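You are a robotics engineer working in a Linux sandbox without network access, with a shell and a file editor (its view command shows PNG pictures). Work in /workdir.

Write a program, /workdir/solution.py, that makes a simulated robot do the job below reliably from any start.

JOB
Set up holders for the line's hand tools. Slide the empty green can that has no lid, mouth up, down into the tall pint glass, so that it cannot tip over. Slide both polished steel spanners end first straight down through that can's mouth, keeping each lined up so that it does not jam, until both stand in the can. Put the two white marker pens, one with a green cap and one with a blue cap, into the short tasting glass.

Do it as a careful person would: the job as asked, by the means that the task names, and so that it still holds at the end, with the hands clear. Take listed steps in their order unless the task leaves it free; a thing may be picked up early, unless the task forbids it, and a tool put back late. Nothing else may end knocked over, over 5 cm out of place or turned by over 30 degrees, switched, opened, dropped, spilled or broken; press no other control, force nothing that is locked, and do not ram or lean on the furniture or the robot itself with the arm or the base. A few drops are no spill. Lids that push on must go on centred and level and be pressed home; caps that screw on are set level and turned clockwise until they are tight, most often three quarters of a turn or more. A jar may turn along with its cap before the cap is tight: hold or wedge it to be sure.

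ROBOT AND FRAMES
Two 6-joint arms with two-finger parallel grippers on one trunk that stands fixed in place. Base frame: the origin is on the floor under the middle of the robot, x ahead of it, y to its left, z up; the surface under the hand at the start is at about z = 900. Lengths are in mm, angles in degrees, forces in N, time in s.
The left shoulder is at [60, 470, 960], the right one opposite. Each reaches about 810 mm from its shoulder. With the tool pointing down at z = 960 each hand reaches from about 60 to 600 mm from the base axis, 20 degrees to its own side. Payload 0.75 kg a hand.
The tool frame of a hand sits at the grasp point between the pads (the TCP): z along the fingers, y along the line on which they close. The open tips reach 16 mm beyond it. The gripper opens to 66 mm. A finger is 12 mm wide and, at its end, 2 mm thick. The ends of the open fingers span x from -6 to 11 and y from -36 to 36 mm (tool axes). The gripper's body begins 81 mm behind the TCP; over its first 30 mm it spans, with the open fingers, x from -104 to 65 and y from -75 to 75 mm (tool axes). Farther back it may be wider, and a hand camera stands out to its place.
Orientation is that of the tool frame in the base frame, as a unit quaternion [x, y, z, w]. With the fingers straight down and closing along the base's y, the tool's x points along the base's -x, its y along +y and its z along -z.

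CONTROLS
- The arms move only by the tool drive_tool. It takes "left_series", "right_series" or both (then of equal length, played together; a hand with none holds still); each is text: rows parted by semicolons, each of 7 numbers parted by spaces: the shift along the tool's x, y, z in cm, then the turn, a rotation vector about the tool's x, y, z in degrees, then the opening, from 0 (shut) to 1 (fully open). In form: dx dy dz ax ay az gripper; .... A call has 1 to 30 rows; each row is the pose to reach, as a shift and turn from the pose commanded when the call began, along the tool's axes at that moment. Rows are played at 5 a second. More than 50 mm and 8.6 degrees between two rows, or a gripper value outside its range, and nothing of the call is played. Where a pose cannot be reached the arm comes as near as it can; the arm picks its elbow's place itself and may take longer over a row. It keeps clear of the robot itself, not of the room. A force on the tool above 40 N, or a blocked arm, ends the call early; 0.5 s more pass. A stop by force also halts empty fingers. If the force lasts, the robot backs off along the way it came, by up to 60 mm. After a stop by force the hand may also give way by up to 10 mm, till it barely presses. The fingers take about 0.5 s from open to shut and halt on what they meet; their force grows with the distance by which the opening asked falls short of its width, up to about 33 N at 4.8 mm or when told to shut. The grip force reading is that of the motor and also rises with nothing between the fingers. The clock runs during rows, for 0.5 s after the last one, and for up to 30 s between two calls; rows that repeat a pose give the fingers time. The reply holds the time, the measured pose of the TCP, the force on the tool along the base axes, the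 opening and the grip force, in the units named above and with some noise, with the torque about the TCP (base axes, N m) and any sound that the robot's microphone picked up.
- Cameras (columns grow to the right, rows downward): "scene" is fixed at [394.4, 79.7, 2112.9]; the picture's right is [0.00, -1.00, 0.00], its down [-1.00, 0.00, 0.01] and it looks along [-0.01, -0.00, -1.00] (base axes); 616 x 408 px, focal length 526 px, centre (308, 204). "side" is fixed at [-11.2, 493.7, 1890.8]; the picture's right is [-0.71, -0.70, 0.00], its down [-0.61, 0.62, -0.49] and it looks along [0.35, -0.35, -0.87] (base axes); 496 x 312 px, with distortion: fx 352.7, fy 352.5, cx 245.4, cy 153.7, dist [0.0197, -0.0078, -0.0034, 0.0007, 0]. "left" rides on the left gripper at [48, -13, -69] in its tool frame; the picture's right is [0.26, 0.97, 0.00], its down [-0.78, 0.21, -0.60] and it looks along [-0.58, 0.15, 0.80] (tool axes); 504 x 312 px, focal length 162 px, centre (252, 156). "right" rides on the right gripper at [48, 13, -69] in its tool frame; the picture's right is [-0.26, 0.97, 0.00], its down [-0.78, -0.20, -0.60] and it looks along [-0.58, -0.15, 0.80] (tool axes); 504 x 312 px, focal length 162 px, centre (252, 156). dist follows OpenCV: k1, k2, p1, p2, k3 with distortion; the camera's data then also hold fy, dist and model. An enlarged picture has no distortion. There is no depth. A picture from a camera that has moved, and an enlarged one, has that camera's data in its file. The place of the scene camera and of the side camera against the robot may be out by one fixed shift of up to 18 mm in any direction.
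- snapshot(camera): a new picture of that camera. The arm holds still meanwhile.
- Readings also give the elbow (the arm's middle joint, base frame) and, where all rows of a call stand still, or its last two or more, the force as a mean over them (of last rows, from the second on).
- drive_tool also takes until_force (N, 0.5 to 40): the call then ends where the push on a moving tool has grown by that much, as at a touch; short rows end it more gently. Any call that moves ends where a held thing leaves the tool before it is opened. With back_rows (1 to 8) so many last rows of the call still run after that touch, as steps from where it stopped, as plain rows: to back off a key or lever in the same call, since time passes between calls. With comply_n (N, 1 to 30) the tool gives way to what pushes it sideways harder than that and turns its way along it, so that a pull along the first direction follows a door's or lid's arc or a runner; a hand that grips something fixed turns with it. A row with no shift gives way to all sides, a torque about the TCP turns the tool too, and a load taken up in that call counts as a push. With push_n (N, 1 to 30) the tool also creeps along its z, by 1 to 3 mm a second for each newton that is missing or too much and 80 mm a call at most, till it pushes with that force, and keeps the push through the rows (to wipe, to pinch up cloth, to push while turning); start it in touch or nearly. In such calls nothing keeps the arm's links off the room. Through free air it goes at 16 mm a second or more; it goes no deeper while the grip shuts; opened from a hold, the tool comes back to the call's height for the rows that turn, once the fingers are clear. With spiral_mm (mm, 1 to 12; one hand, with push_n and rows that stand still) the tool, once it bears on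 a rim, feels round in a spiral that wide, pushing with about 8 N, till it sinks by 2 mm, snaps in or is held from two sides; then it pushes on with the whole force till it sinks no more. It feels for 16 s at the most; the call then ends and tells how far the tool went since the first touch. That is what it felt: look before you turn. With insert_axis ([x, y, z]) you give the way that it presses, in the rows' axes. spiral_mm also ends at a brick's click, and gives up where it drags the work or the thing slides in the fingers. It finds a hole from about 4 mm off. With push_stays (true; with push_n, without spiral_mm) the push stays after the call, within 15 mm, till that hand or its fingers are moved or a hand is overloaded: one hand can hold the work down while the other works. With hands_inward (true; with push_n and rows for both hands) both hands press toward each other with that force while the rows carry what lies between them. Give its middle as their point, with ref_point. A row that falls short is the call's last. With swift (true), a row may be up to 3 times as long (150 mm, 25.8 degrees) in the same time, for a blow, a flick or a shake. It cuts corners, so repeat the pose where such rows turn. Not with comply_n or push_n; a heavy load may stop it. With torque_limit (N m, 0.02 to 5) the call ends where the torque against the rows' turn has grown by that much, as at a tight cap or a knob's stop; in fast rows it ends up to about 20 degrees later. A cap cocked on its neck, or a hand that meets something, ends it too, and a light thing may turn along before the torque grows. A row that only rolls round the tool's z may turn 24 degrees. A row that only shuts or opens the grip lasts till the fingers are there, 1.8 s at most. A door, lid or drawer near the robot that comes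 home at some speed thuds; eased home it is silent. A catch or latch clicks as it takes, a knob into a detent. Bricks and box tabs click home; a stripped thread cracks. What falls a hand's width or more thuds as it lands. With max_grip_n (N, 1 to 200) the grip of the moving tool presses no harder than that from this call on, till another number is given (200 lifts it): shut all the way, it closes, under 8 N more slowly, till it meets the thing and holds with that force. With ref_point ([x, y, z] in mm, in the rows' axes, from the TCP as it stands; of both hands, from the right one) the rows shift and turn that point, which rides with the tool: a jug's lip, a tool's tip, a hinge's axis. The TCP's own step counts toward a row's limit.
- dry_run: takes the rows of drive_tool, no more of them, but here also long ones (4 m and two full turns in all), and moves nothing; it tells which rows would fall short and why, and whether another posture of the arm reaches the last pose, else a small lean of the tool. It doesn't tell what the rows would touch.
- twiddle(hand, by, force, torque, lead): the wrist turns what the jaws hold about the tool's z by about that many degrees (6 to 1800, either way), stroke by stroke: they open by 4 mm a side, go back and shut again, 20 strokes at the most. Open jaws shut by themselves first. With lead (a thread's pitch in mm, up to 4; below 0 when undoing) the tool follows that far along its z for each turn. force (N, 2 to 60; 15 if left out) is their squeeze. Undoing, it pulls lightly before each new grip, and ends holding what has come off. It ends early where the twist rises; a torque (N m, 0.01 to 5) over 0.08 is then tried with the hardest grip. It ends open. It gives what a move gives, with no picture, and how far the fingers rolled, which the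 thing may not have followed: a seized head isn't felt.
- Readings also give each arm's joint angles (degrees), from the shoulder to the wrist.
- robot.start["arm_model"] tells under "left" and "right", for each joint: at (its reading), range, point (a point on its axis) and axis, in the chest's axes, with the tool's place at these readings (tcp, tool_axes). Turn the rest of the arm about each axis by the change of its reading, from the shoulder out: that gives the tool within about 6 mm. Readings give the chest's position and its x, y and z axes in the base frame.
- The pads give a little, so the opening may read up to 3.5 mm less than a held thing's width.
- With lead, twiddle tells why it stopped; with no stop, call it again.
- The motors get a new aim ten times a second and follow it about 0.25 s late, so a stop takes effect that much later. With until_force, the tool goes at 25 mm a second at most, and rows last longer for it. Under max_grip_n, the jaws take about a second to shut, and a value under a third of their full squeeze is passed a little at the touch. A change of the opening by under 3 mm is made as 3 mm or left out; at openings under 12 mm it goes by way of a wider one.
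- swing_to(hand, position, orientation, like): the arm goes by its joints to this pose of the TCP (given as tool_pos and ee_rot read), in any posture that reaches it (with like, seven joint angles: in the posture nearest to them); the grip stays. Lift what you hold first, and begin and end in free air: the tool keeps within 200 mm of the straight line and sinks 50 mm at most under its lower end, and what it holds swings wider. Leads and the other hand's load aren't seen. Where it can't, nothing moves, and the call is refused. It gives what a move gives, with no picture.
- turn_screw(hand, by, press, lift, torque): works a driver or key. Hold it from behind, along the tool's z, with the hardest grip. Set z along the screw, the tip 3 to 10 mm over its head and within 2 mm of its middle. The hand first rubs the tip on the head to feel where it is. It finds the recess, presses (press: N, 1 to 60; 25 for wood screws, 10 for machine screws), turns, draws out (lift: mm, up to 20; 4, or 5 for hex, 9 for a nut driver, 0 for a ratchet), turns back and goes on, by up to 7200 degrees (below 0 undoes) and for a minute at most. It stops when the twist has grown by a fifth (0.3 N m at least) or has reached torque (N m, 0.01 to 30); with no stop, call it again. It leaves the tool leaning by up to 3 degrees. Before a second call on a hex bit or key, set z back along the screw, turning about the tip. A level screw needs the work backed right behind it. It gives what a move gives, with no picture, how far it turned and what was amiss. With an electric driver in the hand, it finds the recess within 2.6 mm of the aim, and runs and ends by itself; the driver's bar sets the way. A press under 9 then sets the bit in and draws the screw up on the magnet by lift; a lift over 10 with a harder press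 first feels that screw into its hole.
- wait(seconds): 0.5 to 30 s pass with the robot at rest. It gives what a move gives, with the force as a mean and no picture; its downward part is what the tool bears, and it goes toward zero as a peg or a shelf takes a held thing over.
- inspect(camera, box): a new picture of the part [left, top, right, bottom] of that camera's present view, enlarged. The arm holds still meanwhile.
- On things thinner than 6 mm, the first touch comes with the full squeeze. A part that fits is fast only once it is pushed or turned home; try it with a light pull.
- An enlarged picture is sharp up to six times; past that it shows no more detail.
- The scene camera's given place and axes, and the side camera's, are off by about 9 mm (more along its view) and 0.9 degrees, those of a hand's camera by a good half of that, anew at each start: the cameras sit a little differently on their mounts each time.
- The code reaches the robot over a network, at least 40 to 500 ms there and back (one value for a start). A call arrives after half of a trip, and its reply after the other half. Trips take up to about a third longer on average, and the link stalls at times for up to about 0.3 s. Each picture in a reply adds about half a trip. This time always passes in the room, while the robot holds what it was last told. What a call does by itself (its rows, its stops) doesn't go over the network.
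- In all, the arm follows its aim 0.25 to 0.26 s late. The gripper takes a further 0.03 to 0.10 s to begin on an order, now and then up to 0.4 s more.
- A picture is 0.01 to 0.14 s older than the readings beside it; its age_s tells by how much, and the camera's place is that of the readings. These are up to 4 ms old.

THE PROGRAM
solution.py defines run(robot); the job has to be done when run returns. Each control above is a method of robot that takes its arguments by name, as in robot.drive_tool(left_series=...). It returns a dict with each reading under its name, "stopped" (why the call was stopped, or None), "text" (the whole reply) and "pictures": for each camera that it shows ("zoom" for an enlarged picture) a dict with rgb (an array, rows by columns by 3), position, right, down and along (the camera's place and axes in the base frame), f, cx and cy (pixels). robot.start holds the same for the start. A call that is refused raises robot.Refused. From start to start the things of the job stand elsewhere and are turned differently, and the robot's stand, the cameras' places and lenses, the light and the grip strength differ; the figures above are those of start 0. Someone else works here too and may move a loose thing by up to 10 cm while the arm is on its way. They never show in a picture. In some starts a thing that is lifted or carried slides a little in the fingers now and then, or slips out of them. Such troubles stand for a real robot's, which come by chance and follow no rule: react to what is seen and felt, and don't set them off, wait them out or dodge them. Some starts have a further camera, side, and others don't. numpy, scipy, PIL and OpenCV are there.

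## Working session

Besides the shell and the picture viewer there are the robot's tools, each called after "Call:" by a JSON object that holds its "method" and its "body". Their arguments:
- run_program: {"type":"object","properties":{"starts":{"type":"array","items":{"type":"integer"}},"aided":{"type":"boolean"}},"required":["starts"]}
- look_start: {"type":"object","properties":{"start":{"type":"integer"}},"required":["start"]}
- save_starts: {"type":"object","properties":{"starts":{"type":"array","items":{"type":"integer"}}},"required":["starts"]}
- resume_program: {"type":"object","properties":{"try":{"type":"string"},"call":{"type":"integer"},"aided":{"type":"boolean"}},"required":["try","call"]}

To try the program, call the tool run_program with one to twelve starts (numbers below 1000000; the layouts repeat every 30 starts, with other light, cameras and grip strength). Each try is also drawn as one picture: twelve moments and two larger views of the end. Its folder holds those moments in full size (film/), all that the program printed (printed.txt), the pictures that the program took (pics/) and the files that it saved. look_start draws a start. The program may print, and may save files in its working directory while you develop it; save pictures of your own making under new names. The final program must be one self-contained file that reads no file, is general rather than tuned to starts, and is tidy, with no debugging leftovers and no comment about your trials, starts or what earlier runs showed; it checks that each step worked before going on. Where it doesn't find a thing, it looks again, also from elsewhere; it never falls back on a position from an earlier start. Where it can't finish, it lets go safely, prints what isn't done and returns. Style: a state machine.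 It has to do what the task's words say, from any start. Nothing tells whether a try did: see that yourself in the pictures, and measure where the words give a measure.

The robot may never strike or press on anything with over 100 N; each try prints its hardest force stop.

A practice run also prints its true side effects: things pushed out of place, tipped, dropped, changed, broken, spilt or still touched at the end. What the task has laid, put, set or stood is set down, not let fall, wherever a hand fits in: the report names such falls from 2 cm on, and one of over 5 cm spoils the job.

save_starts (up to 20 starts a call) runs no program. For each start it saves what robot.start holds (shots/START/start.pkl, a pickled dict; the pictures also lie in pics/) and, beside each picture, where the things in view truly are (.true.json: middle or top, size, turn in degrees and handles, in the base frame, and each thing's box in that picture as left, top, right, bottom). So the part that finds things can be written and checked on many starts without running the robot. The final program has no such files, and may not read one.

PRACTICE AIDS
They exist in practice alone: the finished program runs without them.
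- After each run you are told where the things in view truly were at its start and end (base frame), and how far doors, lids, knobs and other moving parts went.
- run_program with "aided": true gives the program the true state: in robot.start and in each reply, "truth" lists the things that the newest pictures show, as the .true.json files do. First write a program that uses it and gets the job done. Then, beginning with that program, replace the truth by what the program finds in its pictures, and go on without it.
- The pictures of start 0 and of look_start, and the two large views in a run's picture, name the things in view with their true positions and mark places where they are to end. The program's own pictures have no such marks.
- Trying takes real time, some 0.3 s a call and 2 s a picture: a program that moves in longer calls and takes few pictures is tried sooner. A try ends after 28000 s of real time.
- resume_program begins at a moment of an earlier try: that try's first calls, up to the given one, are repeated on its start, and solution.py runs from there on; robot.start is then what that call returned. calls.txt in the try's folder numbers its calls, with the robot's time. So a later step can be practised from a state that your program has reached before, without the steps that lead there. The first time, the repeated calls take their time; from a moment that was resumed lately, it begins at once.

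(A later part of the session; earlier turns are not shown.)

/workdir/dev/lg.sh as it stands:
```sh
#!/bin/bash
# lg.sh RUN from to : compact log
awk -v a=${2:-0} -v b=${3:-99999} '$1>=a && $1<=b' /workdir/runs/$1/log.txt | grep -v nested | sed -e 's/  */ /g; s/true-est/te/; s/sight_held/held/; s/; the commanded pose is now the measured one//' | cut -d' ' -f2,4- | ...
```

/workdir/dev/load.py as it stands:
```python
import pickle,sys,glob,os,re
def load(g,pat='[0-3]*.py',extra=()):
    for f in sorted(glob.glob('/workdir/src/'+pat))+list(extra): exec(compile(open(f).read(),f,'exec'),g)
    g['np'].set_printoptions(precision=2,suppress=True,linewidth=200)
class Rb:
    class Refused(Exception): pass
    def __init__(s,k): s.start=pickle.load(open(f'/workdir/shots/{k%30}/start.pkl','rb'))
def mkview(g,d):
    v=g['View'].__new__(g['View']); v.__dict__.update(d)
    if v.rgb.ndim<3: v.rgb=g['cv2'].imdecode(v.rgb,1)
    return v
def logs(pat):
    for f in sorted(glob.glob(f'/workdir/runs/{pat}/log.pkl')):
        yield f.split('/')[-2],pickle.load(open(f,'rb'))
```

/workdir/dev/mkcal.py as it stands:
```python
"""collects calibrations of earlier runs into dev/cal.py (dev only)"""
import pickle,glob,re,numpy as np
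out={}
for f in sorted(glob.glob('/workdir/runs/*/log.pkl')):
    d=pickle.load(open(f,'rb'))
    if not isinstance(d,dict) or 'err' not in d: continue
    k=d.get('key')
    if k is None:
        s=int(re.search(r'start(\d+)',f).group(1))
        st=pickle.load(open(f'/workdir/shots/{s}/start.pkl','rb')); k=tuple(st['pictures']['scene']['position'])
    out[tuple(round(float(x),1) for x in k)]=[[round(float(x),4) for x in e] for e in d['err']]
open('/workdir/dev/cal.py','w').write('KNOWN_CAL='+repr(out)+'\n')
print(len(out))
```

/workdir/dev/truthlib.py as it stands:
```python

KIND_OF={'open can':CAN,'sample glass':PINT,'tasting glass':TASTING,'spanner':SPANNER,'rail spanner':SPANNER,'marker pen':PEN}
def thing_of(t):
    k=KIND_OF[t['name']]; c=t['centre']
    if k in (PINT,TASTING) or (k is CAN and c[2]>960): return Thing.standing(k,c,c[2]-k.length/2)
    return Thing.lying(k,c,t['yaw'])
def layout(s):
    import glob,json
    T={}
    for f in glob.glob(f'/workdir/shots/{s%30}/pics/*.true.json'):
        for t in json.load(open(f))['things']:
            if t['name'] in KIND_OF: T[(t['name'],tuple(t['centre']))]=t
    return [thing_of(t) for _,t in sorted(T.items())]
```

```bash
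cd /workdir; python3 dev/mkcal.py; python3 dev/rep.py '037_*' | head -100
```

```text
85
037_start111 gauge [ 2.  -0.2  0. ] aligns 14 picks 5 | ['done', 'clock 629 real 756']
037_start114 gauge [ 1.9 -4.6  0. ] aligns 14 picks 6 | ['done', 'clock 747 real 923']
     149 259.1 STOP drive_tool stopped in row 6 (left hand): the held thing left the tool; the commanded pose is now the measured one
     149 259.1 PRINT grasp: the left arm was stopped: stopped in row 6 (left hand): the held thing left the tool; the commanded pose is now the measured one
037_start115 gauge [ 3.  -5.1  0.2] aligns 16 picks 5 | ['done', 'clock 668 real 830']
037_start116 gauge [-3.5  2.4  0. ] aligns 16 picks 6 | ['done', 'clock 726 real 898']
     243 372.3 STOP drive_tool stopped in row 6 (left hand): the held thing left the tool; the commanded pose is now the measured one
     243 372.3 PRINT carry: the left arm was stopped: stopped in row 6 (left hand): the held thing left the tool; the commanded pose is now the measured one
037_start117 gauge [-1.4 -6.9  0.7] aligns 12 picks 5 | ['done', 'clock 662 real 793']
     186 305.0 INSERT lags [-3, -3, -4, -5, -6, -6, -6, -8, -6, -7, -6, -4, -7, -7, -7, -7, -7, -1] op 18.0 miss [ 0.2 -0.6 -1.2]
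037_start118 gauge [0.2 2.7 0.2] aligns 19 picks 7 | ['done', 'clock 884 real 1122']
     152 260.1 sight [21] NONE spanner
     153 260.1 sight [22] NONE spanner
     153 260.1 PRINT approach: the spanner is no longer where it was
     197 340.8 sight_held [28, 29, 30, 31] spa m[0.7, 0.45, 0.43, 0.56] d[ 22.8 -16.1 7.5] a20 true-est [ 0. 4. -0.1] tilt 117
     278 464.4 PRINT grasp: the fingers shut to 0 mm, which is no good grip on the spanner
     326 553.9 sight_held [58, 59, 60, 61] spa m[0.65, 0.33, 0.45, 0.36] d[13.4 12.4 2.2] a15 true-est [ 0.6 1.9 -0.6] tilt 107
     335 567.1 sight_held [62, 63, 64, 65] spa m[0.6, 0.34, 0.4, 0.4] d[12.1 10.8 2. ] a13 true-est [-0.2 2.3 -0.7] tilt 105
     347 584.2 sight_held [66, 67, 68, 69] spa m[0.68, 0.33, 0.39, 0.12] d[ 9.3 8.1 -2.2] a12 true-est [ 0.7 2.5 -0.9] tilt 95
     356 594.8 sight_held [70, 71, 72, 73] spa m[0.63, 0.33, 0.33, 0.18] d[ 9.2 8.4 -3.1] a12 true-est [0.3 3.3 0.5] tilt 96
     361 599.9 sight_held [74, 75, 76, 77] spa m[0.53, 0.26, 0.35, 0.3] d[ 8.9 8.5 -3.1] a12 true-est [1. 2.5 0.3] tilt 95
037_start119 gauge [ 3.2 -0.1  0. ] aligns 11 picks 5 | ['done', 'clock 635 real 762']
     116 184.1 INSERT lags [-1, -2, -3, -2, -5, -8, -7, -9, -10, -7, -9, -9, -3] op 58.0 miss [-0.2 -0.3 -2.9]
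037_start122 gauge [-4.3 -1.2  0.2] aligns 15 picks 5 | ['done', 'clock 674 real 792']
     229 368.1 sight_held [39, 40, 41, 42] spa m[0.69, 0.5, 0.29, 0.57] d[9.9 6.3 0.1] a10 true-est [-4.1 -0.3 0.5] tilt 91
     238 379.7 sight_held [43, 44, 45, 46] spa m[0.69, 0.5, 0.28, 0.58] d[9.9 6.8 0.3] a10 true-est [-3.9 -0.8 0.2] tilt 90
     246 388.2 sight_held [47, 48, 49, 50] spa m[0.71, 0.51, 0.21, 0.52] d[ 9.4 6.9 -1.6] a10 true-est [-3.6 -1.5 -0.4] tilt 90
     255 398.0 sight_held [51, 52, 53, 54] spa m[0.66, 0.48, 0.24, 0.49] d[ 9.8 7. -2.2] a11 true-est [-3.7 -1.2 0.6] tilt 90
037_start124 gauge [4.8 1.1 0.7] aligns 14 picks 6 | ['done', 'clock 726 real 881']
     158 253.8 STOP drive_tool stopped in row 10 (left hand): the held thing left the tool; the commanded pose is now the measured one
     158 253.8 PRINT grasp: the left arm was stopped: stopped in row 10 (left hand): the held thing left the tool; the commanded pose is now the measured one
037_start128 gauge [-0.3  4.7  0.8] aligns 18 picks 5 | ['done', 'clock 844 real 1029']
     254 472.2 sight_held [47, 48, 49, 50] spa m[0.66, 0.46, 0.28, 0.4] d[ 31.6 -12.4 15.6] a30 true-est [-2.1 4. 0.5] tilt 128
     263 486.9 sight_held [51, 52, 53, 54] spa m[0.6, 0.37, 0.24, 0.39] d[-9.7 5.3 -1.6] a9 true-est [-0.9 4.3 0.5] tilt 89
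     263 486.9 PRINT spanner: it takes another way in
     274 504.6 sight_held [57, 58, 59, 60] spa m[0.0, 0.38, 0.22, 0.48] d[-8.5 7.4 -3.5] a9 true-est [-1.1 4. 0.9] tilt 98
     284 518.0 sight_held [61, 62, 63, 64] spa m[0.0, 0.33, 0.22, 0.47] d[-8.5 7.4 -4.5] a9 true-est [-0.5 4.8 2.5] tilt 98
     289 524.2 sight_held [65, 66, 67, 68] spa m[0.15, 0.31, 0.19, 0.5] d[-8.1 7.2 -2.6] a9 true-est [-1.8 4.9 1. ] tilt 96
     307 560.4 INSERT lags [-4, -6, -5, -6, -5, -6, -6, -5, -5, -5, -6, -4, -5, -7, -6, -6, -6, -3] op 18.1 miss [ 0.4 0.2 -2.4]
037_start134 gauge [ 5.4 -0.8  0.4] aligns 14 picks 5 | ['done', 'clock 737 real 880']
037_start137 gauge [-0.5  1.5  0. ] aligns 17 picks 6 | ['done', 'clock 817 real 1006']
     180 308.4 STOP drive_tool stopped in row 7 (left hand): the held thing left the tool; the commanded pose is now the measured one
     180 308.4 PRINT grasp: the left arm was stopped: stopped in row 7 (left hand): the held thing left the tool; the commanded pose is now the measured one
     242 418.9 INSERT lags [3, -2, -2, -2, -1, -5, -2, -7, -6, -5, -6, -4, -4, -3, -5, -6, -4] op 17.8 miss [ 0.3 -1.7 -4.5]
     389 670.6 INSERT lags [0, -1, -1, -3, -3, -2, -2, -2, -3, -9, -3] op 15.8 miss [ 0.4 0.8 -3.2]
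```

```bash
cd /workdir; cat src/80_job.py
```

```text
# ------------------------------------------------------------------ the job

State = enum.Enum("State", "CALIBRATE SURVEY SEARCH PEER CHOOSE APPROACH GRASP CARRY ALIGN PLUMB INSERT "
                           "RELEASE VERIFY RECOVER SET_DOWN FINISH DONE")
MOST_ATTEMPTS = 10      # picks for the things of one kind
MOST_RETRIES = 5        # new goes at its holder with a thing in hand


class Job:
    """The state machine: each state is the method of its name, and returns the next state."""

    def __init__(self, robot):
        self.arms = [Arm(robot, name) for name in ("left", "right")]
        self.cameras = Cameras(robot, self.arms)
        self.bench = Bench()
        self.planner = Planner(self.arms, self.bench)
        self.worker, self.watcher = self.arms
        self.thing = self.pick = self.put = None    # the thing being moved, as it lay, and the plans for it
        self.detour = None                          # change of frame to a handier place, if it is first to go there
        self.seat = self.hold = None                # the hold as it was made, and as last seen; None with an empty hand
        self.way_out = []                           # poses by which the worker gets back into free air
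        self.lookouts = []                          # headings from which the watcher has looked at this thing
        self.backdrops = []                         # the holder without this thing, seen by the watcher and from overhead
        self.attempts = collections.Counter()
        self.retries = self.setbacks = 0
        self.calibrated, self.plumbed, self.given_up = False, False, []

    def step(self, state):
        try:
            return getattr(self, state.name.lower())()
        except (Trouble, self.cameras.robot.Refused) as trouble:
            print(f"{state.name.lower()}: {trouble}")
            self.setbacks += 1
            return State.RECOVER if self.setbacks < 6 else State.FINISH

    # helpers

    @property
    def handling(self):
        return HANDLING[self.thing.kind]

    @property
    def grip(self):
        return self.handling.grips[self.pick.hold.top]

    @property
    def holder(self):
        return self.bench.holder_for(self.thing.kind)

    @property
    def held(self):
        return self.hold.thing.moved(self.worker.pose)

    def other(self, arm):
        return self.arms[1 - self.arms.index(arm)]

    def travel(self, arm, goal):
        """Takes an arm to a posture, clear of the things and of the other arm."""
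        other = self.other(arm)
        hold = self.hold if arm is self.worker else None
        if np.abs(goal - arm.goal).max() > 0.01:
            avoid = arm_points(other, other.q, riders(None if hold else self.hold))
            arm.swing(self.planner.route(arm, goal, hold, avoid), 0.55 if hold else 1.0)
            arm.rest()

    def go_home(self):
        for arm in sorted(self.arms, key=lambda arm: arm is self.worker):
            self.travel(arm, arm.home)

    def leave(self):
        """Takes the worker along its way out."""
        while self.way_out:
            self.worker.glide(self.way_out.pop(0), step=8)

    def let_go(self, width):
        self.hold, self.worker.load = None, 0.0
        self.worker.set_grip(width)
        if self.worker.opening < width - 6:
            raise Trouble("the fingers did not open")

    def check_hold(self):
        if self.worker.opening < 0.5 * self.grip.widths[0]:
            raise Trouble(f"the {self.thing.kind.name} has slipped out of the fingers")

    def update_hold(self, views):
        """Measures how the thing sits in the fingers, by the worker's camera and some views; tells whether it can."""
        arm = self.worker
        views = [*views, self.cameras.close_up(self.held.around(20), arm)]
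        arm.wait()
        self.check_hold()
        thing = self.seat.thing.moved(arm.pose)
        grip = pose(place(thing.frame, self.grip.spot), axes_along(thing.axis, arm.pose[:3, 2]))
        seen = sight_held(thing, grip, views, [self.holder])
        if seen:
            self.hold = Hold(seen, arm.pose, self.hold.top)
        return seen is not None

    def plan_put(self, like=None):
        return self.planner.put_for(self.worker, self.hold, self.holder, self.bench.inside(self.thing.kind), like)

    def look_at_holder(self):
        """Views of the holder's mouth and of the room for the thing above it: the watcher's, and from overhead."""
        mouth = self.holder.end()
        span = np.vstack([mouth - 20 * UP + 48 * CUBE, mouth + (self.thing.kind.length + 45) * UP + 30 * CUBE])
        return [self.cameras.close_up(span, camera) for camera in (self.watcher, None)]

    def try_again(self, state, reason):
        print(f"{self.thing.kind.name}: {reason}")
        self.retries += 1
        self.leave()
        return state if self.retries <= MOST_RETRIES else State.SET_DOWN

    # states

    def calibrate(self):
        """Both hands look at the bench from several postures, to learn where they truly are."""
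        overview, glimpses = self.cameras.overview(), []
        for outward in (0, 8, -8):
            for arm in self.arms:
                for q in CALIBRATION_POSTURES + [outward, 0, 0, 0, 0, 0]:
                    arm.swing([q])
                    arm.rest()
                    glimpses.append(self.cameras.glimpse(arm))
                arm.swing([arm.home])
            good = [arm for arm, _, _ in self.cameras.calibrate(overview, glimpses)]
            if min(map(good.count, self.arms)) >= 5:
                self.calibrated = True
                return State.SURVEY
        print("the hands' cameras could not be matched with the overhead camera")
        return State.FINISH

    def survey(self):
        """With both arms at home, finds all things from overhead."""
        self.go_home()
        view = self.cameras.overview()
        self.bench.recheck(view)
        self.bench.search(view, self.bench.missing() + [SPANNER, PEN])
        self.bench.note_clutter(view)
        return State.PEER if self.bench.missing() == self.given_up or not self.bench.missing() else State.SEARCH

    def search(self):
        """Looks for what is missing: from overhead with an arm moved aside, and through that arm's camera."""
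        for arm in self.arms:
            for q in SEARCH_POSTURES:
                for camera in (arm, None):
                    if self.bench.missing():
                        self.travel(arm, q)
                        self.bench.search(self.cameras.overview(camera), self.bench.missing())
            self.travel(arm, arm.home)
        self.given_up = self.bench.missing()
        return State.PEER

    def peer(self):
        """The two ends of a lying can look alike from overhead: a hand's camera tells the dark mouth from the bottom."""
        can = next((can for can in self.bench.of(CAN) if not can.upright), None)
        if can is None:
            return State.CHOOSE
        for arm, sign in sorted(itertools.product(self.arms, (1, -1)),
                                key=lambda way: angle_between(way[0].shoulder - can.centre, way[1] * can.axis)):
            other = self.other(arm)
            avoid = arm_points(other, other.q, riders())
            self.travel(arm, self.planner.lookout(arm, can.end(sign), [bearing(-sign * can.axis)], avoid))
            shade = end_shade(Look(self.cameras.close_up(can.around(15), arm)), can, sign)
            self.travel(arm, arm.home)
            if shade is not None:
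                if (shade < 0.5) != (sign > 0):
                    self.bench.replace(can, Thing(CAN, can.frame @ pose(axes=turn(UP, 180))))
                break
        return State.CHOOSE

    def choose(self):
        """Takes the next thing in the job's order, and plans its transfer."""
        for kind in HOLDER_FOR:
            holder = self.bench.holder_for(kind)
            if holder is None or self.attempts[kind] >= MOST_ATTEMPTS or (kind is SPANNER and not self.bench.inside(CAN)):
                continue
            self.planner.blocked_lanes = []
            plans = [(*self.planner.transfer(thing, holder, self.bench.inside(kind)), thing) for thing in self.bench.waiting(kind)]
            self.pick, cost, self.thing = min(plans, key=lambda plan: plan[1], default=(None, 0, None))
            pick, self.detour = self.planner.relocation(self.thing, holder, self.bench.inside(kind)) if cost > HARD else (None, None)
            self.pick = pick or self.pick
            if self.pick:
                self.worker, self.watcher = self.pick.arm, self.other(self.pick.arm)
                self.attempts[kind] += 1
                self.retries = self.setbacks = 0
                self.put, self.lookouts, self.plumbed = None, [], False
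                return State.APPROACH
            if self.thing:      # out of reach, or no such thing at all
                self.attempts[kind] += 4
                self.bench.dismiss(self.thing)
                return State.SURVEY
        return State.FINISH

    def approach(self):
        """Brings the open fingers round the thing, checking its place before each move."""
        arm, kind = self.worker, self.thing.kind
        self.travel(arm, self.pick.hover)
        arm.grip = self.pick.width / 66
        for station, step, within in ((1, 12, 1.2), (2, 4, 3.6 if kind is SPANNER else 1.2)):
            for camera in (None, arm) if kind is CAN else (arm, None):
                seen = self.bench.confirm(self.thing, [self.cameras.close_up(self.thing.around(12), camera)])
                if seen:
                    break
            else:
                self.planner.failed_grips[kind, self.pick.hold.top] += 1
                self.bench.dismiss(self.thing)
                raise Trouble(f"the {kind.name} is no longer where it was")
            self.pick = self.pick.moved(seen.frame @ inverse(self.thing.frame))
            self.thing = seen
            arm.glide(self.pick.way[station - 1], step=4)
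            self.way_out = self.pick.way[station - 1::-1]
            arm.glide(self.pick.way[station], step=step)
            arm.settle(within, TIP, 5 if station == 1 else 2)
        if kind is SPANNER:         # the fingertips rest on the bench
            arm.let_be()
            arm.rest()
        return State.GRASP

    def grasp(self):
        """Shuts the fingers, lifts the thing, and checks by the opening that they hold it."""
        arm, kind = self.worker, self.thing.kind
        arm.set_grip(0, self.handling.force)
        if not self.grip.widths[0] < arm.opening < self.grip.widths[1]:
            self.planner.failed_grips[kind, self.pick.hold.top] += 1
            raise Trouble(f"the fingers shut to {arm.opening:.0f} mm, which is no good grip on the {kind.name}")
        self.seat = self.hold = Hold(self.pick.hold.thing.moved(self.pick.way[-1]), arm.pose, self.pick.hold.top)
        arm.load = self.handling.mass
        self.bench.take(self.thing)
        self.way_out = [self.pick.lift]
        self.leave()
        self.check_hold()
        if self.detour is None:
            return State.CARRY
        self.thing, self.pick = self.thing.moved(self.detour), self.pick.moved(self.detour)
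        return State.SET_DOWN

    def carry(self):
        """Takes the other hand to where it sees the holder from the side, and then the thing upright over the holder."""
        self.put = self.plan_put()
        if self.put is None:
            raise Trouble(f"held like this, the {self.thing.kind.name} cannot be got into the {self.holder.kind.name}")
        postures = [*np.linspace(self.worker.q, self.put.path[0], 6), *self.put.path]
        avoid = np.vstack([arm_points(self.worker, q, riders(self.hold)) for q in postures])
        across = self.put.yaw + np.array([-75, 75])
        self.travel(self.watcher, self.planner.lookout(self.watcher, self.holder.end() + 55 * UP, across, avoid, self.lookouts))
        self.lookouts.append(bearing(self.holder.end() - self.watcher.eye_frame[:3, 3]))
        self.watcher.wait(1.0)
        self.backdrops = self.look_at_holder()
        for view in self.backdrops:
            view.screens.append(self.held.around(15))
        if not self.bench.confirm(self.holder, self.backdrops, doubt=0.2 if self.retries else 0.0):
            self.find_holder()
            return self.try_again(State.CARRY, "its holder is not where it was")
        self.travel(self.worker, self.put.path[0])
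        return State.ALIGN

    def align(self):
        """Measures thing and holder together and corrects, first well above the mouth and then just over it."""
        arm, station, planned = self.worker, 0, self.put
        for within in np.linspace(3, 5, 8):
            views = self.look_at_holder()
            seen = self.update_hold([changes(views[0], self.backdrops[0]), *views])
            swung = not seen or angle_between(self.hold.up, self.seat.up) > 7
            if swung and self.thing.kind is SPANNER and self.put is planned and not self.plumbed:
                return State.PLUMB
            if not seen:
                return self.try_again(State.CARRY, "it is not seen in the fingers")
            if not self.bench.confirm(self.holder, views, [self.held], doubt=0.2):
                self.find_holder()
                return self.try_again(State.CARRY, "its holder is not where it was")
            put = self.plan_put(planned)
            if put is None or put.cost > 1.6 * planned.cost + 7:
                return self.try_again(State.CARRY, "it takes another way in")
            self.put, wanted = put, self.hold.thing.moved(put.way[station])
            off = np.linalg.norm((wanted.foot - self.held.foot) * [1, 1, 0.3])
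            if off < within and angle_between(wanted.axis, self.held.axis) < within:
                if station == 1:
                    return State.INSERT
                station = 1
            elif off > 9:
                station = 0
                rise = max(0, (self.hold.thing.moved(put.way[0]).foot - self.held.foot)[2])
                arm.glide(shifted(arm.pose, rise * UP), step=6)
            if station == 0 and np.abs(put.path[0] - arm.q).max() > 30:
                self.travel(arm, put.path[0])
            arm.glide(put.way[station], step=6)
            self.way_out = self.put.way[:1]
            arm.settle(1.5, self.hold.foot)
        return self.try_again(State.CARRY, "it does not come into line")

    def plumb(self):
        """Eases the grip for a moment, so that a spanner that has swung in the fingers hangs straight down again."""
        for force in (12, 7, 4, 3, self.handling.force):
            self.worker.set_grip(0, force)
        self.hold, self.plumbed = self.seat, True
        return State.ALIGN

    def find_holder(self):
        """Looks for the holder round where it was."""
        holder = self.holder
        around = holder.centre + [150, 150, 80] * CUBE
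        self.bench.replace(holder)
        for camera in (None, self.watcher):
            self.bench.search(self.cameras.close_up(around, camera), [holder.kind])
            if self.holder:
                return
        self.bench.replace(None, holder)
        raise Trouble(f"the {holder.kind.name} is not to be seen")

    def insert(self):
        """Slides the thing down in short moves, and backs out if the hand stays behind."""
        arm, way = self.worker, self.put.way
        slack = 0.0     # how far friction alone holds the hand back
        for leg, stride in ((1, 8), (2, 12)):
            count = math.ceil(np.linalg.norm(way[leg + 1][:3, 3] - way[leg][:3, 3]) / stride)
            for i in range(count):
                arm.glide(blend(way[leg], way[leg + 1], (i + 1) / count), step=4)
                self.check_hold()
                lag, depth = -arm.miss(self.hold.foot)[2], (self.holder.end() - self.held.foot)[2]
                if depth < -6:
                    slack = min(max(slack, lag), 6)
                if lag > (14 if depth > 15 else 8 + slack):
                    self.planner.blocked_lanes.append(self.put.lane)
                    self.way_out = way[leg::-1]
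                    return self.try_again(State.CARRY, "it met something on its way down")
        if lag > 6:
            arm.glide(shifted(arm.pose, -3 * UP))
        return State.RELEASE

    def release(self):
        """Opens the fingers, raises them off the thing, and draws them back."""
        clear = shifted(self.worker.pose, (50 if self.thing.kind is CAN else 35) * UP)
        self.way_out = [clear, shifted(clear, 45 * heading(self.put.yaw + 180) + 20 * UP)]
        self.bench.put_in(self.hold.thing.moved(self.put.way[-1]))
        self.let_go(self.put.width)
        self.leave()
        self.worker.grip = 1.0
        return State.VERIFY

    def verify(self):
        """With the worker out of the way, looks whether the thing stands in its holder."""
        kind = self.thing.kind
        *earlier, expected = self.bench.inside(kind)
        self.travel(self.worker, self.worker.home)
        views = self.look_at_holder()
        if kind is CAN:
            if not self.bench.confirm(expected, views):
                self.bench.replace(expected)
        elif holder := self.bench.confirm(self.holder, views):
            if kind is PEN:
                self.bench.stow(PEN, {pen.colour: pen for pen in earlier + pens_in(holder, views, [*earlier, expected])}.values())
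            else:
                self.bench.stow(SPANNER, earlier)
                verdicts = [has_arrived(holder, *pair) for pair in zip(views, self.backdrops)]
                if True in verdicts or None in verdicts:
                    self.bench.put_in(expected if earlier else spanner_in(holder, views, expected))
        if len(self.bench.inside(kind)) <= len(earlier):
            print(f"{kind.name}: it is not seen in its holder")
        return State.SURVEY

    def recover(self):
        """Gets the worker back into free air. A thing that it still holds is to be put back."""
        for arm in self.arms:
            arm.wait()
            if arm.lost:
                arm.take_stock()
        if not self.calibrated:
            return State.CALIBRATE
        if self.hold and self.worker.opening > 0.5 * self.grip.widths[0]:
            self.leave()
            return State.SET_DOWN
        if self.hold and self.put and np.linalg.norm((self.held.foot - self.holder.end())[:2]) < self.holder.kind.bore:
            return State.RELEASE        # it has slipped out right over its holder
        if self.worker.grip == 0:
            self.let_go(self.pick.width)
        self.leave()
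        self.worker.grip = 1.0
        return State.SURVEY

    def set_down(self):
        """Puts the thing on the bench: back where it was taken from, or at the end of its detour."""
        arm = self.worker
        self.travel(self.watcher, self.watcher.home)
        level = self.thing.frame @ inverse(self.hold.thing.frame)
        level = shifted(level, max(0, TABLE - place(level, finger_points(arm.opening))[:, 2].min()) * UP)
        inward = heading(bearing(arm.shoulder - self.thing.centre))
        for down, back in itertools.product((level, self.pick.way[-1]), (0, 30, 60, 100)):
            hanging = max(0, TABLE - self.hold.thing.moved(down).skin()[:, 2].min())
            above = shifted(down, (HOVER + hanging) * UP + back * inward)
            over = arm.posture(above, margin=1.0)
            if (over is not None and arm.through(over, [down], 20, margin=1.0)
                    and self.planner.clearance(arm_points(arm, over, riders(self.hold))) > 7):
                break
        else:
            raise Trouble(f"there is no way to put the {self.thing.kind.name} down")
        self.travel(arm, over)
        self.way_out = [above]
        arm.glide(down, step=6)
        self.way_out = [down @ inverse(self.pick.way[-1]) @ at for at in self.pick.way[1::-1]]
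        self.let_go(self.pick.width)
        self.bench.replace(None, self.thing)
        self.leave()
        arm.grip = 1.0
        return State.SURVEY

    def finish(self):
        """Clears the hands, and tells what is not done."""
        for action in [self.set_down, self.go_home] if self.hold else [self.go_home]:
            try:
                action()
            except (Trouble, self.cameras.robot.Refused) as trouble:
                print(f"finish: {trouble}")
        undone = [f"{COUNT[kind] - len(self.bench.inside(kind))} {kind.name}(s) not in the {holder.name}"
                  for kind, holder in HOLDER_FOR.items() if len(self.bench.inside(kind)) < COUNT[kind]]
        print("not done: " + "; ".join(undone) if undone else "done")
        return State.DONE


def run(robot):
    job, state = Job(robot), State.CALIBRATE
    while state is not State.DONE:
        state = job.step(state)
```

```bash
cd /workdir; dev/lg.sh 037_start118 135 300 | cut -c1-220 | head -130
```

```text
142 search 19 [('tas', 0.73), ('pen', 0.64), ('pen', 0.55), ('spa', 0.56), ('spa', 0.54), ('pin', 0.44), ('can', 0.45)] missing []
142 SURVEY 
142 PEER 
142 CHOOSE spanner left top -1 pitch 90 cost 0.0 down 0
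145 sight [20] spa m[0.41] d[0.7 1.8 0. ] a1 te [-1.3 0.9 -0.5] tilt 1
152 sight [21] NONE spanner
153 sight [22] NONE spanner
153 PRINT approach: the spanner is no longer where it was
153 APPROACH miss [-0. 0.4 -1. ] op 40.0 F [-2.9, 6.5, -6.7]
156 RECOVER 
167 search 23 [('tas', 0.73), ('pen', 0.64), ('pen', 0.55), ('spa', 0.55), ('pin', 0.44), ('can', 0.45), ('spa', 0.56)] missing []
167 SURVEY 
167 PEER 
167 CHOOSE spanner left top 1 pitch 90 cost 0.0 down 0
171 sight [24] spa m[0.39] d[-0. 1.5 0. ] a0 te [-0.5 0.1 -0.5] tilt 1
179 sight [25] spa m[0.42] d[-0.6 0.5 0. ] a0 te [ 0.1 -0.5 -0.5] tilt 1
182 APPROACH miss [-1.4 -0.2 -1.7] op 50.0 F [-6.6, 5.8, -6.6]
184 GRASP miss [-1.8 0.3 -4.2] op 28.6 F [-2.2, 1.6, -6.5]
189 sight [26, 27] can m[0.47, 0.43] d[-0.3 -0.4 2. ] a0 te [ 0. 3.5 -1.1] tilt 1
193 CARRY yaw -31 lane [0. 0. 0.] drop 6 cost 2.3 wrist 19 look 88
197 held [28, 29, 30, 31] spa m[0.7, 0.45, 0.43, 0.56] d[ 22.8 -16.1 7.5] a20 te [ 0. 4. -0.1] tilt 117
197 ALIGN yaw -31 lane [0. 0. 0.] drop 6 cost 2.3 wrist 19 look 88
202 PLUMB 
206 held [32, 33, 34, 35] spa m[0.73, 0.53, 0.49, 0.33] d[ 1.3 -4.1 -2.7] a2 te [-0.9 3.7 1.2] tilt 96
206 sight [33, 34] can m[0.48, 0.42] d[0. 0. 0.] a0 te [-0.1 3.3 -1.1] tilt 1
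206 off [array([-0., 6., -6.]), array([ 0., 6., -30.])] cost 2.0 drop 4
214 held [36, 37, 38, 39] spa m[0.73, 0.59, 0.48, 0.33] d[ 1.3 -4.4 -3. ] a2 te [-0.8 3.5 1.2] tilt 96
214 sight [37, 38] can m[0.48, 0.43] d[0. 0. 0.] a0 te [-0.1 3.3 -1.1] tilt 1
214 off [array([ 1., 1., -1.]), array([ 1., 1., -25.])] cost 2.0 drop 4
221 held [40, 41, 42, 43] spa m[0.67, 0.55, 0.5, 0.46] d[ 1.7 -2.7 -0.5] a1 te [-1.5 2.7 -0.6] tilt 95
221 sight [41, 42] can m[0.48, 0.43] d[0. 0. 0.] a0 te [-0.1 3.3 -1.1] tilt 1
221 off [array([ 1., -4., 21.]), array([ 1., -4., -3.])] cost 2.3 drop 6
229 held [44, 45, 46, 47] spa m[0.67, 0.55, 0.49, 0.44] d[ 1.2 -3.5 -0.6] a2 te [-1.3 2.5 -0.3] tilt 95
229 sight [45, 46] can m[0.47, 0.42] d[0. 0. 0.] a0 te [-0.1 3.3 -1.1] tilt 1
229 off [array([-0., 3., 24.]), array([0., 3., 0.])] cost 2.3 drop 6
229 ALIGN yaw -31 lane [0. 0. 0.] drop 6 cost 2.3 wrist 18 look 88
246 INSERT lags [-3, 1, -2, -2, 0, -3, -1, -3, -3, -4, -5, -2, -3, -4, -2, -4, -3] op 28.7 miss [ 0.9 -0.6 -3.2]
249 RELEASE 
253 sight [48, 49] can m[0.45, 0.41] d[-0.5 -1.2 -0.3] a0 te [ 0.3 3.5 -0.8] tilt 1
253 glints_in 276
253 VERIFY 
264 search 50 [('tas', 0.72), ('pen', 0.64), ('pen', 0.56), ('pin', 0.52), ('spa', 0.55), ('can', 0.38)] missing []
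264 SURVEY 
264 PEER 
264 CHOOSE spanner left top 1 pitch 98 cost 2.0 down 8
267 sight [51] spa m[0.45] d[ 0.8 -2.2 0. ] a3 te [-0.9 4.9 -0.5] tilt 1
274 sight [52] spa m[0.37] d[-1.1 3.1 0. ] a3 te [ 0.2 1.8 -0.5] tilt 1
277 APPROACH miss [-2.8 0.1 -4.9] op 49.6 F [-8.8, 13.6, -6.3]
278 PRINT grasp: the fingers shut to 0 mm, which is no good grip on the spanner
278 GRASP miss [-3. 1.2 -6.3] op 0.0 F [2.9, -4.7, 0.7]
283 RECOVER 
294 search 53 [('tas', 0.73), ('pen', 0.64), ('pen', 0.56), ('pin', 0.56), ('spa', 0.55), ('can', 0.38)] missing []
294 SURVEY 
294 PEER 
294 CHOOSE spanner right top -1 pitch 106 cost 1.5 down 16
298 sight [54] spa m[0.44] d[-0.7 0.7 0. ] a1 te [ 0.7 2.1 -0.5] tilt 1
```

```bash
cd /workdir; ls runs/037_start118 runs/037_start118/pics | head -30; sed -n 262,285p runs/037_start118/calls.txt | cut -c1-260; grep -n "^ *27[0-9] " runs/037_start118/log.txt | cut -c1-330; cat /tmp/multi.py
```

```text
runs/037_start118:
calls.txt
film
film.png
log.pkl
log.txt
pics
printed.txt
solution.py

runs/037_start118/pics:
000_left.json
000_left.png
000_right.json
000_right.png
000_scene.json
000_scene.png
000_side.json
000_side.png
001_zoom.json
001_zoom.png
002_zoom.json
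002_zoom.png
003_zoom.json
003_zoom.png
004_zoom.json
004_zoom.png
005_zoom.json
005_zoom.png
006_zoom.json
262 431.9 s inspect
263 432.2 s inspect
264 432.5 s inspect
265 445.1 s drive_tool
266 446.0 s drive_tool
267 446.2 s inspect
268 448.3 s drive_tool
269 450.6 s drive_tool
270 452.1 s drive_tool
271 453.6 s drive_tool
272 455.1 s drive_tool
273 456.6 s drive_tool
274 456.8 s inspect
275 458.6 s drive_tool
276 460.9 s drive_tool
277 461.9 s drive_tool
278 464.4 s drive_tool
279 465.6 s wait
280 466.7 s wait
281 468.4 s drive_tool
282 470.3 s drive_tool
283 473.0 s drive_tool
284 477.8 s drive_tool
285 478.7 s drive_tool
83: 274  456.6    sight [52] spa m[0.37] d[-1.1  3.1  0. ] a3 true-est [ 0.2  1.8 -0.5] tilt 1
84: 277  461.9 APPROACH miss [-2.8  0.1 -4.9] op 49.6 F [-8.8, 13.6, -6.3]
85: 278  464.4 PRINT grasp: the fingers shut to 0 mm, which is no good grip on the spanner
86: 278  464.4 GRASP miss [-3.   1.2 -6.3] op 0.0 F [2.9, -4.7, 0.7]
import sys; sys.path.insert(0,'/workdir/dev')
from load import *
load(globals(),pat='[0-6]*.py',extra=['/workdir/dev/truthlib.py','/workdir/dev/draw.py'])
ims=[];labs=[]
for a in sys.argv[1:]:
    r,i=a.split(':'); i=int(i)
    (n,d),=logs(r); s=d['shots'][i]; v=mkview(globals(),s['view'])
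    c=[c for c in d['calls'] if i in c['ids']][0]
    L=Look(v); t=Thing(SPANNER,c['thing'][1]); u=refit(t,[L],6,3)
    im=tint(L,draw(v,[u]))
    ims.append(im); labs.append(f"{a} l{likeness(L,u):.2f} m{L.match(u)[0]:.2f} {L.match(u)[1]:.0f}")
show(ims,3,labs,1.0)
```

```bash
cd /workdir; cat src/00_head.py src/10_geometry.py src/20_arm.py
```

```text
"""Sets up tool holders: can into pint glass, spanners into the can, pens into the tasting glass."""

import bisect
import collections
import copy
import enum
import itertools
import math
from dataclasses import dataclass, replace

import cv2
import numpy as np
from scipy.optimize import least_squares
from scipy.spatial.transform import Rotation

# ---------------------------------------------------------------- geometry

EX, EY, UP = np.eye(3)
CUBE = np.array(list(itertools.product((-1.0, 1.0), repeat=3)))
TABLE = 900.0


def unit(v):
    v = np.asarray(v, float)
    return v / np.linalg.norm(v, axis=-1, keepdims=True)


def turn(axis, degrees):
    """Matrix of a turn about a unit axis."""
    x, y, z = axis
    c, s = math.cos(math.radians(degrees)), math.sin(math.radians(degrees))
    k = 1 - c
    return np.array([[c + x * x * k, x * y * k - z * s, x * z * k + y * s],
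                     [x * y * k + z * s, c + y * y * k, y * z * k - x * s],
                     [x * z * k - y * s, y * z * k + x * s, c + z * z * k]])


def spin(vector):
    """Matrix of a rotation vector in degrees."""
    angle = math.sqrt(vector[0] ** 2 + vector[1] ** 2 + vector[2] ** 2)
    return turn(np.asarray(vector) / angle, angle) if angle > 1e-9 else np.eye(3)


def spin_of(matrix):
    return Rotation.from_matrix(matrix).as_rotvec(degrees=True)


def pose(position=(0, 0, 0), axes=None):
    matrix = np.eye(4)
    matrix[:3, 3] = position
    if axes is not None:
        matrix[:3, :3] = axes
    return matrix


def inverse(frame):
    return pose(-frame[:3, :3].T @ frame[:3, 3], frame[:3, :3].T)


def place(frame, points):
    """Points of a frame in the frame's parent."""
    return np.asarray(points, float) @ frame[:3, :3].T + frame[:3, 3]


def shifted(frame, shift):
    return pose(frame[:3, 3] + shift, frame[:3, :3])


def nudge(six):
    """Small pose from a shift and a rotation vector."""
    return pose(six[:3], spin(six[3:]))


def blend(a, b, share):
    """Pose on the straight way from a to b."""
    swivel = spin(spin_of(a[:3, :3] @ b[:3, :3].T) * (1 - share))
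    return pose(a[:3, 3] + (b[:3, 3] - a[:3, 3]) * share, swivel @ b[:3, :3])


def heading(degrees):
    return np.array([math.cos(math.radians(degrees)), math.sin(math.radians(degrees)), 0.0])


def bearing(v):
    return math.degrees(math.atan2(v[1], v[0]))


def wrap(degrees):
    return (degrees + 180) % 360 - 180


def angle_between(a, b):
    return math.degrees(math.acos(np.clip(unit(a) @ unit(b), -1, 1)))


def tool_axes(yaw, pitch, roll=0.0):
    """Fingers raised by pitch from straight down toward the heading yaw."""
    return turn(UP, yaw) @ turn(EY, 180 - pitch) @ turn(UP, roll)


class View:
    """A picture with the pose of its camera (axes: right, down, along).

    Its screens are point clouds whose hulls cover what the arms hide in it."""

    def __init__(self, rgb, frame, f, centre):
        self.rgb, self.frame, self.f, self.centre = rgb, frame, f, np.asarray(centre, float)
        self.screens = []

    @classmethod
    def of(cls, picture):
        axes = np.column_stack([picture["right"], picture["down"], picture["along"]])
        frame = pose(picture["position"], Rotation.from_matrix(axes).as_matrix())
        return cls(picture["rgb"], frame, picture["f"], (picture["cx"], picture["cy"]))

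    @property
    def eye(self):
        return self.frame[:3, 3]

    @property
    def size(self):
        return np.array(self.rgb.shape[1::-1], float)

    def moved(self, frame):
        other = copy.copy(self)
        other.frame = frame
        return other

    @property
    def matrix(self):
        """Takes a direction to its pixel, in OpenCV's count."""
        return np.array([[self.f, 0, self.centre[0] - 0.5], [0, self.f, self.centre[1] - 0.5], [0, 0, 1]]) @ self.frame[:3, :3].T

    def project(self, points):
        local = (np.asarray(points, float) - self.eye) @ self.frame[:3, :3]
        return self.centre + self.f * local[..., :2] / np.maximum(local[..., 2:], 1e-3)

    def depth(self, points):
        return (points - self.eye) @ self.frame[:3, 2]

    def rays(self, pixels):
        flat = (np.asarray(pixels, float) - self.centre) / self.f
        return flat @ self.frame[:3, :2].T + self.frame[:3, 2]

    def on_level(self, pixels, z):
        rays = self.rays(pixels)
        return self.eye + rays * (z - self.eye[2]) / rays[..., 2:]

    def sample(self, image, points):
        """Values of an image of this view where a grid of points shows; 0 outside."""
        pixels = np.clip(self.project(points) - 0.5, -9, 9999).astype(np.float32)
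        return cv2.remap(image, pixels[..., 0], pixels[..., 1], cv2.INTER_LINEAR)


def level_grid(low, high, step, z):
    """Points of a level rectangle; rows run along x, columns along y."""
    x, y = np.meshgrid(np.arange(low[0], high[0], step), np.arange(low[1], high[1], step), indexing="ij")
    return np.stack([x, y, np.full_like(x, z)], -1)


# -------------------------------------------------------------------- arms

class Trouble(Exception):
    """A step did not go as it should."""


JOINTS = [0, 1, 3, 4, 5, 6]                     # readings that belong to the six joints
WRIST_TO_TOOL = turn(EY, 90)
FRICTION = np.array([0.10, 0.88, 0.32, 0.12, 0.17, 0.22])   # degrees that a moving joint trails
GIVE = np.array([0.0, 0.225, 0.10, 0.5, 0.5, 0.0])          # degrees of sag for a N m
ERROR_SPREAD = np.array([2.5] * 6 + [1.5, 1.5, 1.5, 0.15, 0.15, 0.01] + [3, 3, 6] + [0.45] * 3)


class Arm:
    """One arm. Poses are true poses; joint angles are those that the motors read."""

    def __init__(self, robot, name):
        self.robot, self.name = robot, name
        model = robot.start["arm_model"][name]
        points = np.array(model["point"]) + robot.start["chest position"]
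        axes, at = np.array(model["axis"]), np.array(model["at"])
        tcp = np.array(model["tcp"]) + robot.start["chest position"]
        upper, fore = points[3] - points[1], points[5] - points[3]
        self.shoulder = points[1]
        self.side = math.copysign(1, self.shoulder[1])
        self.lengths = [np.linalg.norm(v) for v in (upper, fore, tcp - points[5])]
        self.crank = math.degrees(math.atan2(upper[0], upper[2])) - at[1]
        self.signs = np.sign([axes[0, 2], 1, 1, axes[4] @ fore, 1, axes[6] @ (tcp - points[5])])
        self.limits = np.array(model["range"])[JOINTS]
        self.errors = np.zeros(len(ERROR_SPREAD))   # joint offsets, shoulder mount, camera mount
        self.read(robot.start)
        self.goal, self.command = self.q.copy(), self.read_pose(self.q)
        self.home = self.q.copy()
        self.direction = np.zeros(6)
        self.lead = np.array([-FRICTION, FRICTION])  # of each joint's command, going down and going up
        self.grip, self.load, self.lost = 1.0, 0.0, False
        self.lens = View.of(robot.start["pictures"][name])
        self.camera = inverse(self.command) @ self.lens.frame

    # kinematics

    def links(self, q):
        """Elbow, wrist and tool pose of the ideal arm."""
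        a = q * self.signs
        waist = turn(UP, a[0])
        elbow = self.shoulder + waist @ turn(EY, a[1] + self.crank)[:, 2] * self.lengths[0]
        fore = waist @ turn(EY, a[1] + a[2] - 90)
        wrist = elbow + fore[:, 0] * self.lengths[1]
        axes = fore @ turn(EX, a[3]) @ turn(EY, a[4]) @ turn(EX, a[5]) @ WRIST_TO_TOOL
        return elbow, wrist, pose(wrist + axes[:, 2] * self.lengths[2], axes)

    def read_pose(self, q):
        return self.links(q)[2]

    def mount(self, errors):
        return pose(self.shoulder) @ nudge(errors[6:12]) @ pose(-self.shoulder)

    def pose_at(self, q, errors=None):
        errors = self.errors if errors is None else errors
        return self.mount(errors) @ self.read_pose(q + errors[:6])

    def camera_frame(self, q, read_frame, errors=None):
        """True pose of the hand's camera, from the pose that came with its picture."""
        errors = self.errors if errors is None else errors
        return self.pose_at(q, errors) @ inverse(self.read_pose(q)) @ read_frame @ nudge(errors[12:])

    def posture(self, goal, margin=3.0):
        """The joint angles that reach a pose, or None. The wrist is always bent to the same side."""
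        goal = inverse(self.mount(self.errors)) @ goal
        upper, fore, hand = self.lengths
        w = goal[:3, 3] - goal[:3, 2] * hand - self.shoulder
        reach = np.linalg.norm(w)
        if not 150 < reach < upper + fore - 4 - margin:
            return None
        lean = math.degrees(math.atan2(math.hypot(w[0], w[1]), w[2])
                            - math.acos((upper ** 2 + reach ** 2 - fore ** 2) / (2 * upper * reach)))
        bend = math.degrees(math.acos((reach ** 2 - upper ** 2 - fore ** 2) / (2 * upper * fore)))
        m = (turn(UP, bearing(w)) @ turn(EY, lean + bend - 90)).T @ goal[:3, :3] @ WRIST_TO_TOOL.T
        wrist = np.degrees([math.atan2(m[1, 0], -m[2, 0]), math.acos(np.clip(m[0, 0], -1, 1)), math.atan2(m[0, 1], m[0, 2])])
        q = np.array([bearing(w), lean - self.crank, bend + self.crank, *wrist]) * self.signs - self.errors[:6]
        within = np.all(q > self.limits[:, 0] + margin) and np.all(q < self.limits[:, 1] - margin)
        return q if within and min(q[4], wrist[1]) > 2 * margin else None

    def through(self, q, goals, step, margin=3.0):
        """Postures along straight ways from a posture through some poses, or None."""
        path, begin = [q], self.pose_at(q)
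        for goal in goals:
            count = max(1, math.ceil(np.linalg.norm(goal[:3, 3] - begin[:3, 3]) / step),
                        math.ceil(np.linalg.norm(spin_of(goal[:3, :3] @ begin[:3, :3].T)) * 3 / step))
            for i in range(1, count + 1):
                path.append(self.posture(goal if i == count else blend(begin, goal, i / count), margin))
                if path[-1] is None or np.abs(path[-1] - path[-2]).max() > 60:
                    return None
            begin = goal
        return path[1:]

    def sag(self, q):
        """Degrees by which gravity holds each joint off its command."""
        elbow, wrist, tool = self.links(q)
        a = q * self.signs
        fore = turn(UP, a[0]) @ turn(EY, a[1] + a[2] - 90)
        hinges = {1: (self.shoulder, fore[:, 1]), 2: (elbow, fore[:, 1]),
                  3: (wrist, fore[:, 0] * self.signs[3]), 4: (wrist, fore @ turn(EX, a[3])[:, 1])}
        masses = [((self.shoulder + elbow) / 2, 0.8, 1), ((elbow + wrist) / 2, 0.75, 2),
                  (0.6 * wrist + 0.4 * tool[:3, 3], 0.75, 4), (tool[:3, 3], self.load, 4)]
        torque = np.zeros(6)
        for j, (point, axis) in hinges.items():
            lever = sum(mass * (centre - point) for centre, mass, last in masses if last >= j)
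            torque[j] = 0.00981 * (lever[0] * axis[1] - lever[1] * axis[0])
        return GIVE * torque

    def strain(self, q):
        """Grows where the arm is imprecise: stretched out, with a straight wrist, near a joint's end."""
        reach = np.linalg.norm(self.links(q)[1] - self.shoulder)
        wrist = min(q[4], q[4] + self.errors[4])
        room = min((q - self.limits[:, 0]).min(), (self.limits[:, 1] - q).min())
        return max(0, (reach - 555) / 20) ** 2 + max(0, (16 - wrist) / 7) ** 2 + max(0, (8 - room) / 4) ** 2

    # readings and moves

    def read(self, reply):
        self.q = np.array(reply[self.name + "_joint angles"])[JOINTS]
        self.opening = reply[self.name + "_opening"]
        self.stopped = reply["stopped"]
        tcp = self.read_pose(self.q)[:3, 3]
        slope = np.array([self.read_pose(self.q + step)[:3, 3] - tcp for step in np.eye(6)[:3]]).T
        self.q[:3] += np.linalg.solve(slope.T @ slope + 0.3 * np.eye(3), slope.T @ (reply[self.name + "_tool_pos"] - tcp))

    @property
    def pose(self):
        return self.pose_at(self.q)

    @property
    def eye_frame(self):
        return self.pose @ self.camera @ nudge(self.errors[12:])

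    def wait(self, seconds=0.5):
        self.read(self.robot.wait(seconds=seconds))

    def aim(self, q, direction):
        """The pose to command so that the soft joints come to q, moving in that direction."""
        q = q - self.sag(q) + self.lead.mean(0) + direction * (self.lead[1] - self.lead[0]) / 2
        return self.read_pose(np.clip(q, self.limits[:, 0] + 0.5, self.limits[:, 1] - 0.5))

    def let_be(self):
        """Makes the place where the arm has got to its goal."""
        self.goal, self.direction = self.q.copy(), np.zeros(6)

    def take_stock(self):
        """Rows are steps from the last command, which a stop leaves unknown: this gives the arm a known one."""
        self.wait()
        self.let_be()
        self.command = self.aim(self.q, self.direction)
        try:
            self.read(self.robot.swing_to(hand=self.name, position=self.command[:3, 3].tolist(),
                                          orientation=Rotation.from_matrix(self.command[:3, :3]).as_quat().tolist(),
                                          like=np.insert(self.q, 2, 0).tolist()))
            self.lost = bool(self.stopped)
        except self.robot.Refused:
            self.lost = True

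    def play(self, aims, **options):
        """Drives through poses of the ideal arm, in as many rows and calls as it takes."""
        rows, last = [], self.command
        for aim in aims:
            way = inverse(last) @ aim
            count = max(1, math.ceil(np.linalg.norm(way[:3, 3]) / 45),
                        math.ceil(np.linalg.norm(spin_of(way[:3, :3])) / 8))
            rows += [blend(last, aim, (i + 1) / count) for i in range(count)]
            last = aim
        for first in range(0, len(rows), 30):
            batch = rows[first:first + 30]
            steps = [inverse(self.command) @ row for row in batch]
            series = ";".join(" ".join(f"{x:.4f}" for x in (*(step[:3, 3] / 10), *spin_of(step[:3, :3]), self.grip))
                              for step in steps)
            try:
                self.read(self.robot.drive_tool(**{self.name + "_series": series}, **options))
            except self.robot.Refused as refusal:
                raise Trouble(f"a move of the {self.name} arm was refused: {refusal}") from None
            if self.stopped:
                self.lost = True
                raise Trouble(f"the {self.name} arm was stopped: {self.stopped}")
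            self.command = batch[-1]

    def follow(self, path):
        """Goes through closely spaced postures, leading each joint by its friction, then eases off."""
        aims, last = [], self.q
        for q in path:
            self.direction = np.where(np.abs(q - last) > 0.04, np.sign(q - last), 0.0)
            aims.append(self.aim(q, self.direction))
            last = q
        self.goal = last
        self.play(aims + [aims[-1]] * 2 + [self.aim(last, 0.5 * self.direction)])

    def swing(self, stops, pace=1.0):
        """Goes by the joints from posture to posture, easing in and out."""
        self.lead = np.array([-FRICTION, FRICTION])
        fine = np.vstack([self.q] + [np.linspace(a, b, 13)[1:] for a, b in zip([self.q] + stops, stops)])
        poses = [self.read_pose(q) for q in fine]
        efforts = [max(np.linalg.norm(b[:3, 3] - a[:3, 3]) / 40, np.linalg.norm(spin_of(b[:3, :3] @ a[:3, :3].T)) / 7.5,
                       np.abs(r - q).max() / 12) for a, b, q, r in zip(poses, poses[1:], fine, fine[1:])]
        done = np.append(0, np.cumsum(efforts))
        count = math.ceil(done[-1] / pace) + 3
        speeds = np.minimum(1, np.minimum(np.arange(1, count + 1), np.arange(count, 0, -1)) / 3)
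        marks = np.cumsum(speeds) / speeds.sum() * done[-1]
        self.follow(np.column_stack([np.interp(marks, done, joint) for joint in fine.T]))
        if np.linalg.norm(self.miss()) > 25 or np.abs(self.goal - self.q).max() > 25:
            self.lost = True
            raise Trouble(f"the {self.name} arm did not get where it was sent")

    def rest(self):
        """Takes the lead off the joints, so that they neither creep on nor press."""
        self.direction, self.lead = np.zeros(6), np.array([-FRICTION, FRICTION])
        self.play([self.aim(self.goal, self.direction)])

    def miss(self, point=(0, 0, 0)):
        """What a point of the tool's frame still lacks of its goal."""
        return place(self.pose_at(self.goal), point) - place(self.pose, point)

    def settle(self, within=1.0, point=(0, 0, 0), tries=5):
        """Corrects in free air till a point of the tool is that near its goal; tells whether it is."""
        for _ in range(tries):
            if np.linalg.norm(self.miss(point)) < within:
                return True
            gap = self.goal - self.q
            for row, way in enumerate((-1, 1)):
                self.lead[row] += np.where(self.direction == way, np.clip(0.6 * gap, -0.4, 0.4), 0.0)
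            self.direction = np.where(np.abs(gap) > [0.05, 0.05, 0.06, 0.2, 0.12, 0.2], np.sign(gap), 0.0)
            self.play([self.aim(self.goal, self.direction)] * 3 + [self.aim(self.goal, 0.5 * self.direction)])
        return np.linalg.norm(self.miss(point)) < within

    def glide(self, *goals, step=15.0):
        """Moves the tool straight from pose to pose, by step mm in a row."""
        path = self.through(self.goal, goals, step, margin=1.0)
        if path is None:
            raise Trouble(f"the {self.name} arm cannot go straight on from here")
        self.follow(path)

    def set_grip(self, width, force=200):
        """Opens to a width in mm, or shuts with that force when the width is 0."""
        self.grip = min(width / 66, 1.0)
        self.play([self.command] * (7 if width == 0 else 3), max_grip_n=force)
```

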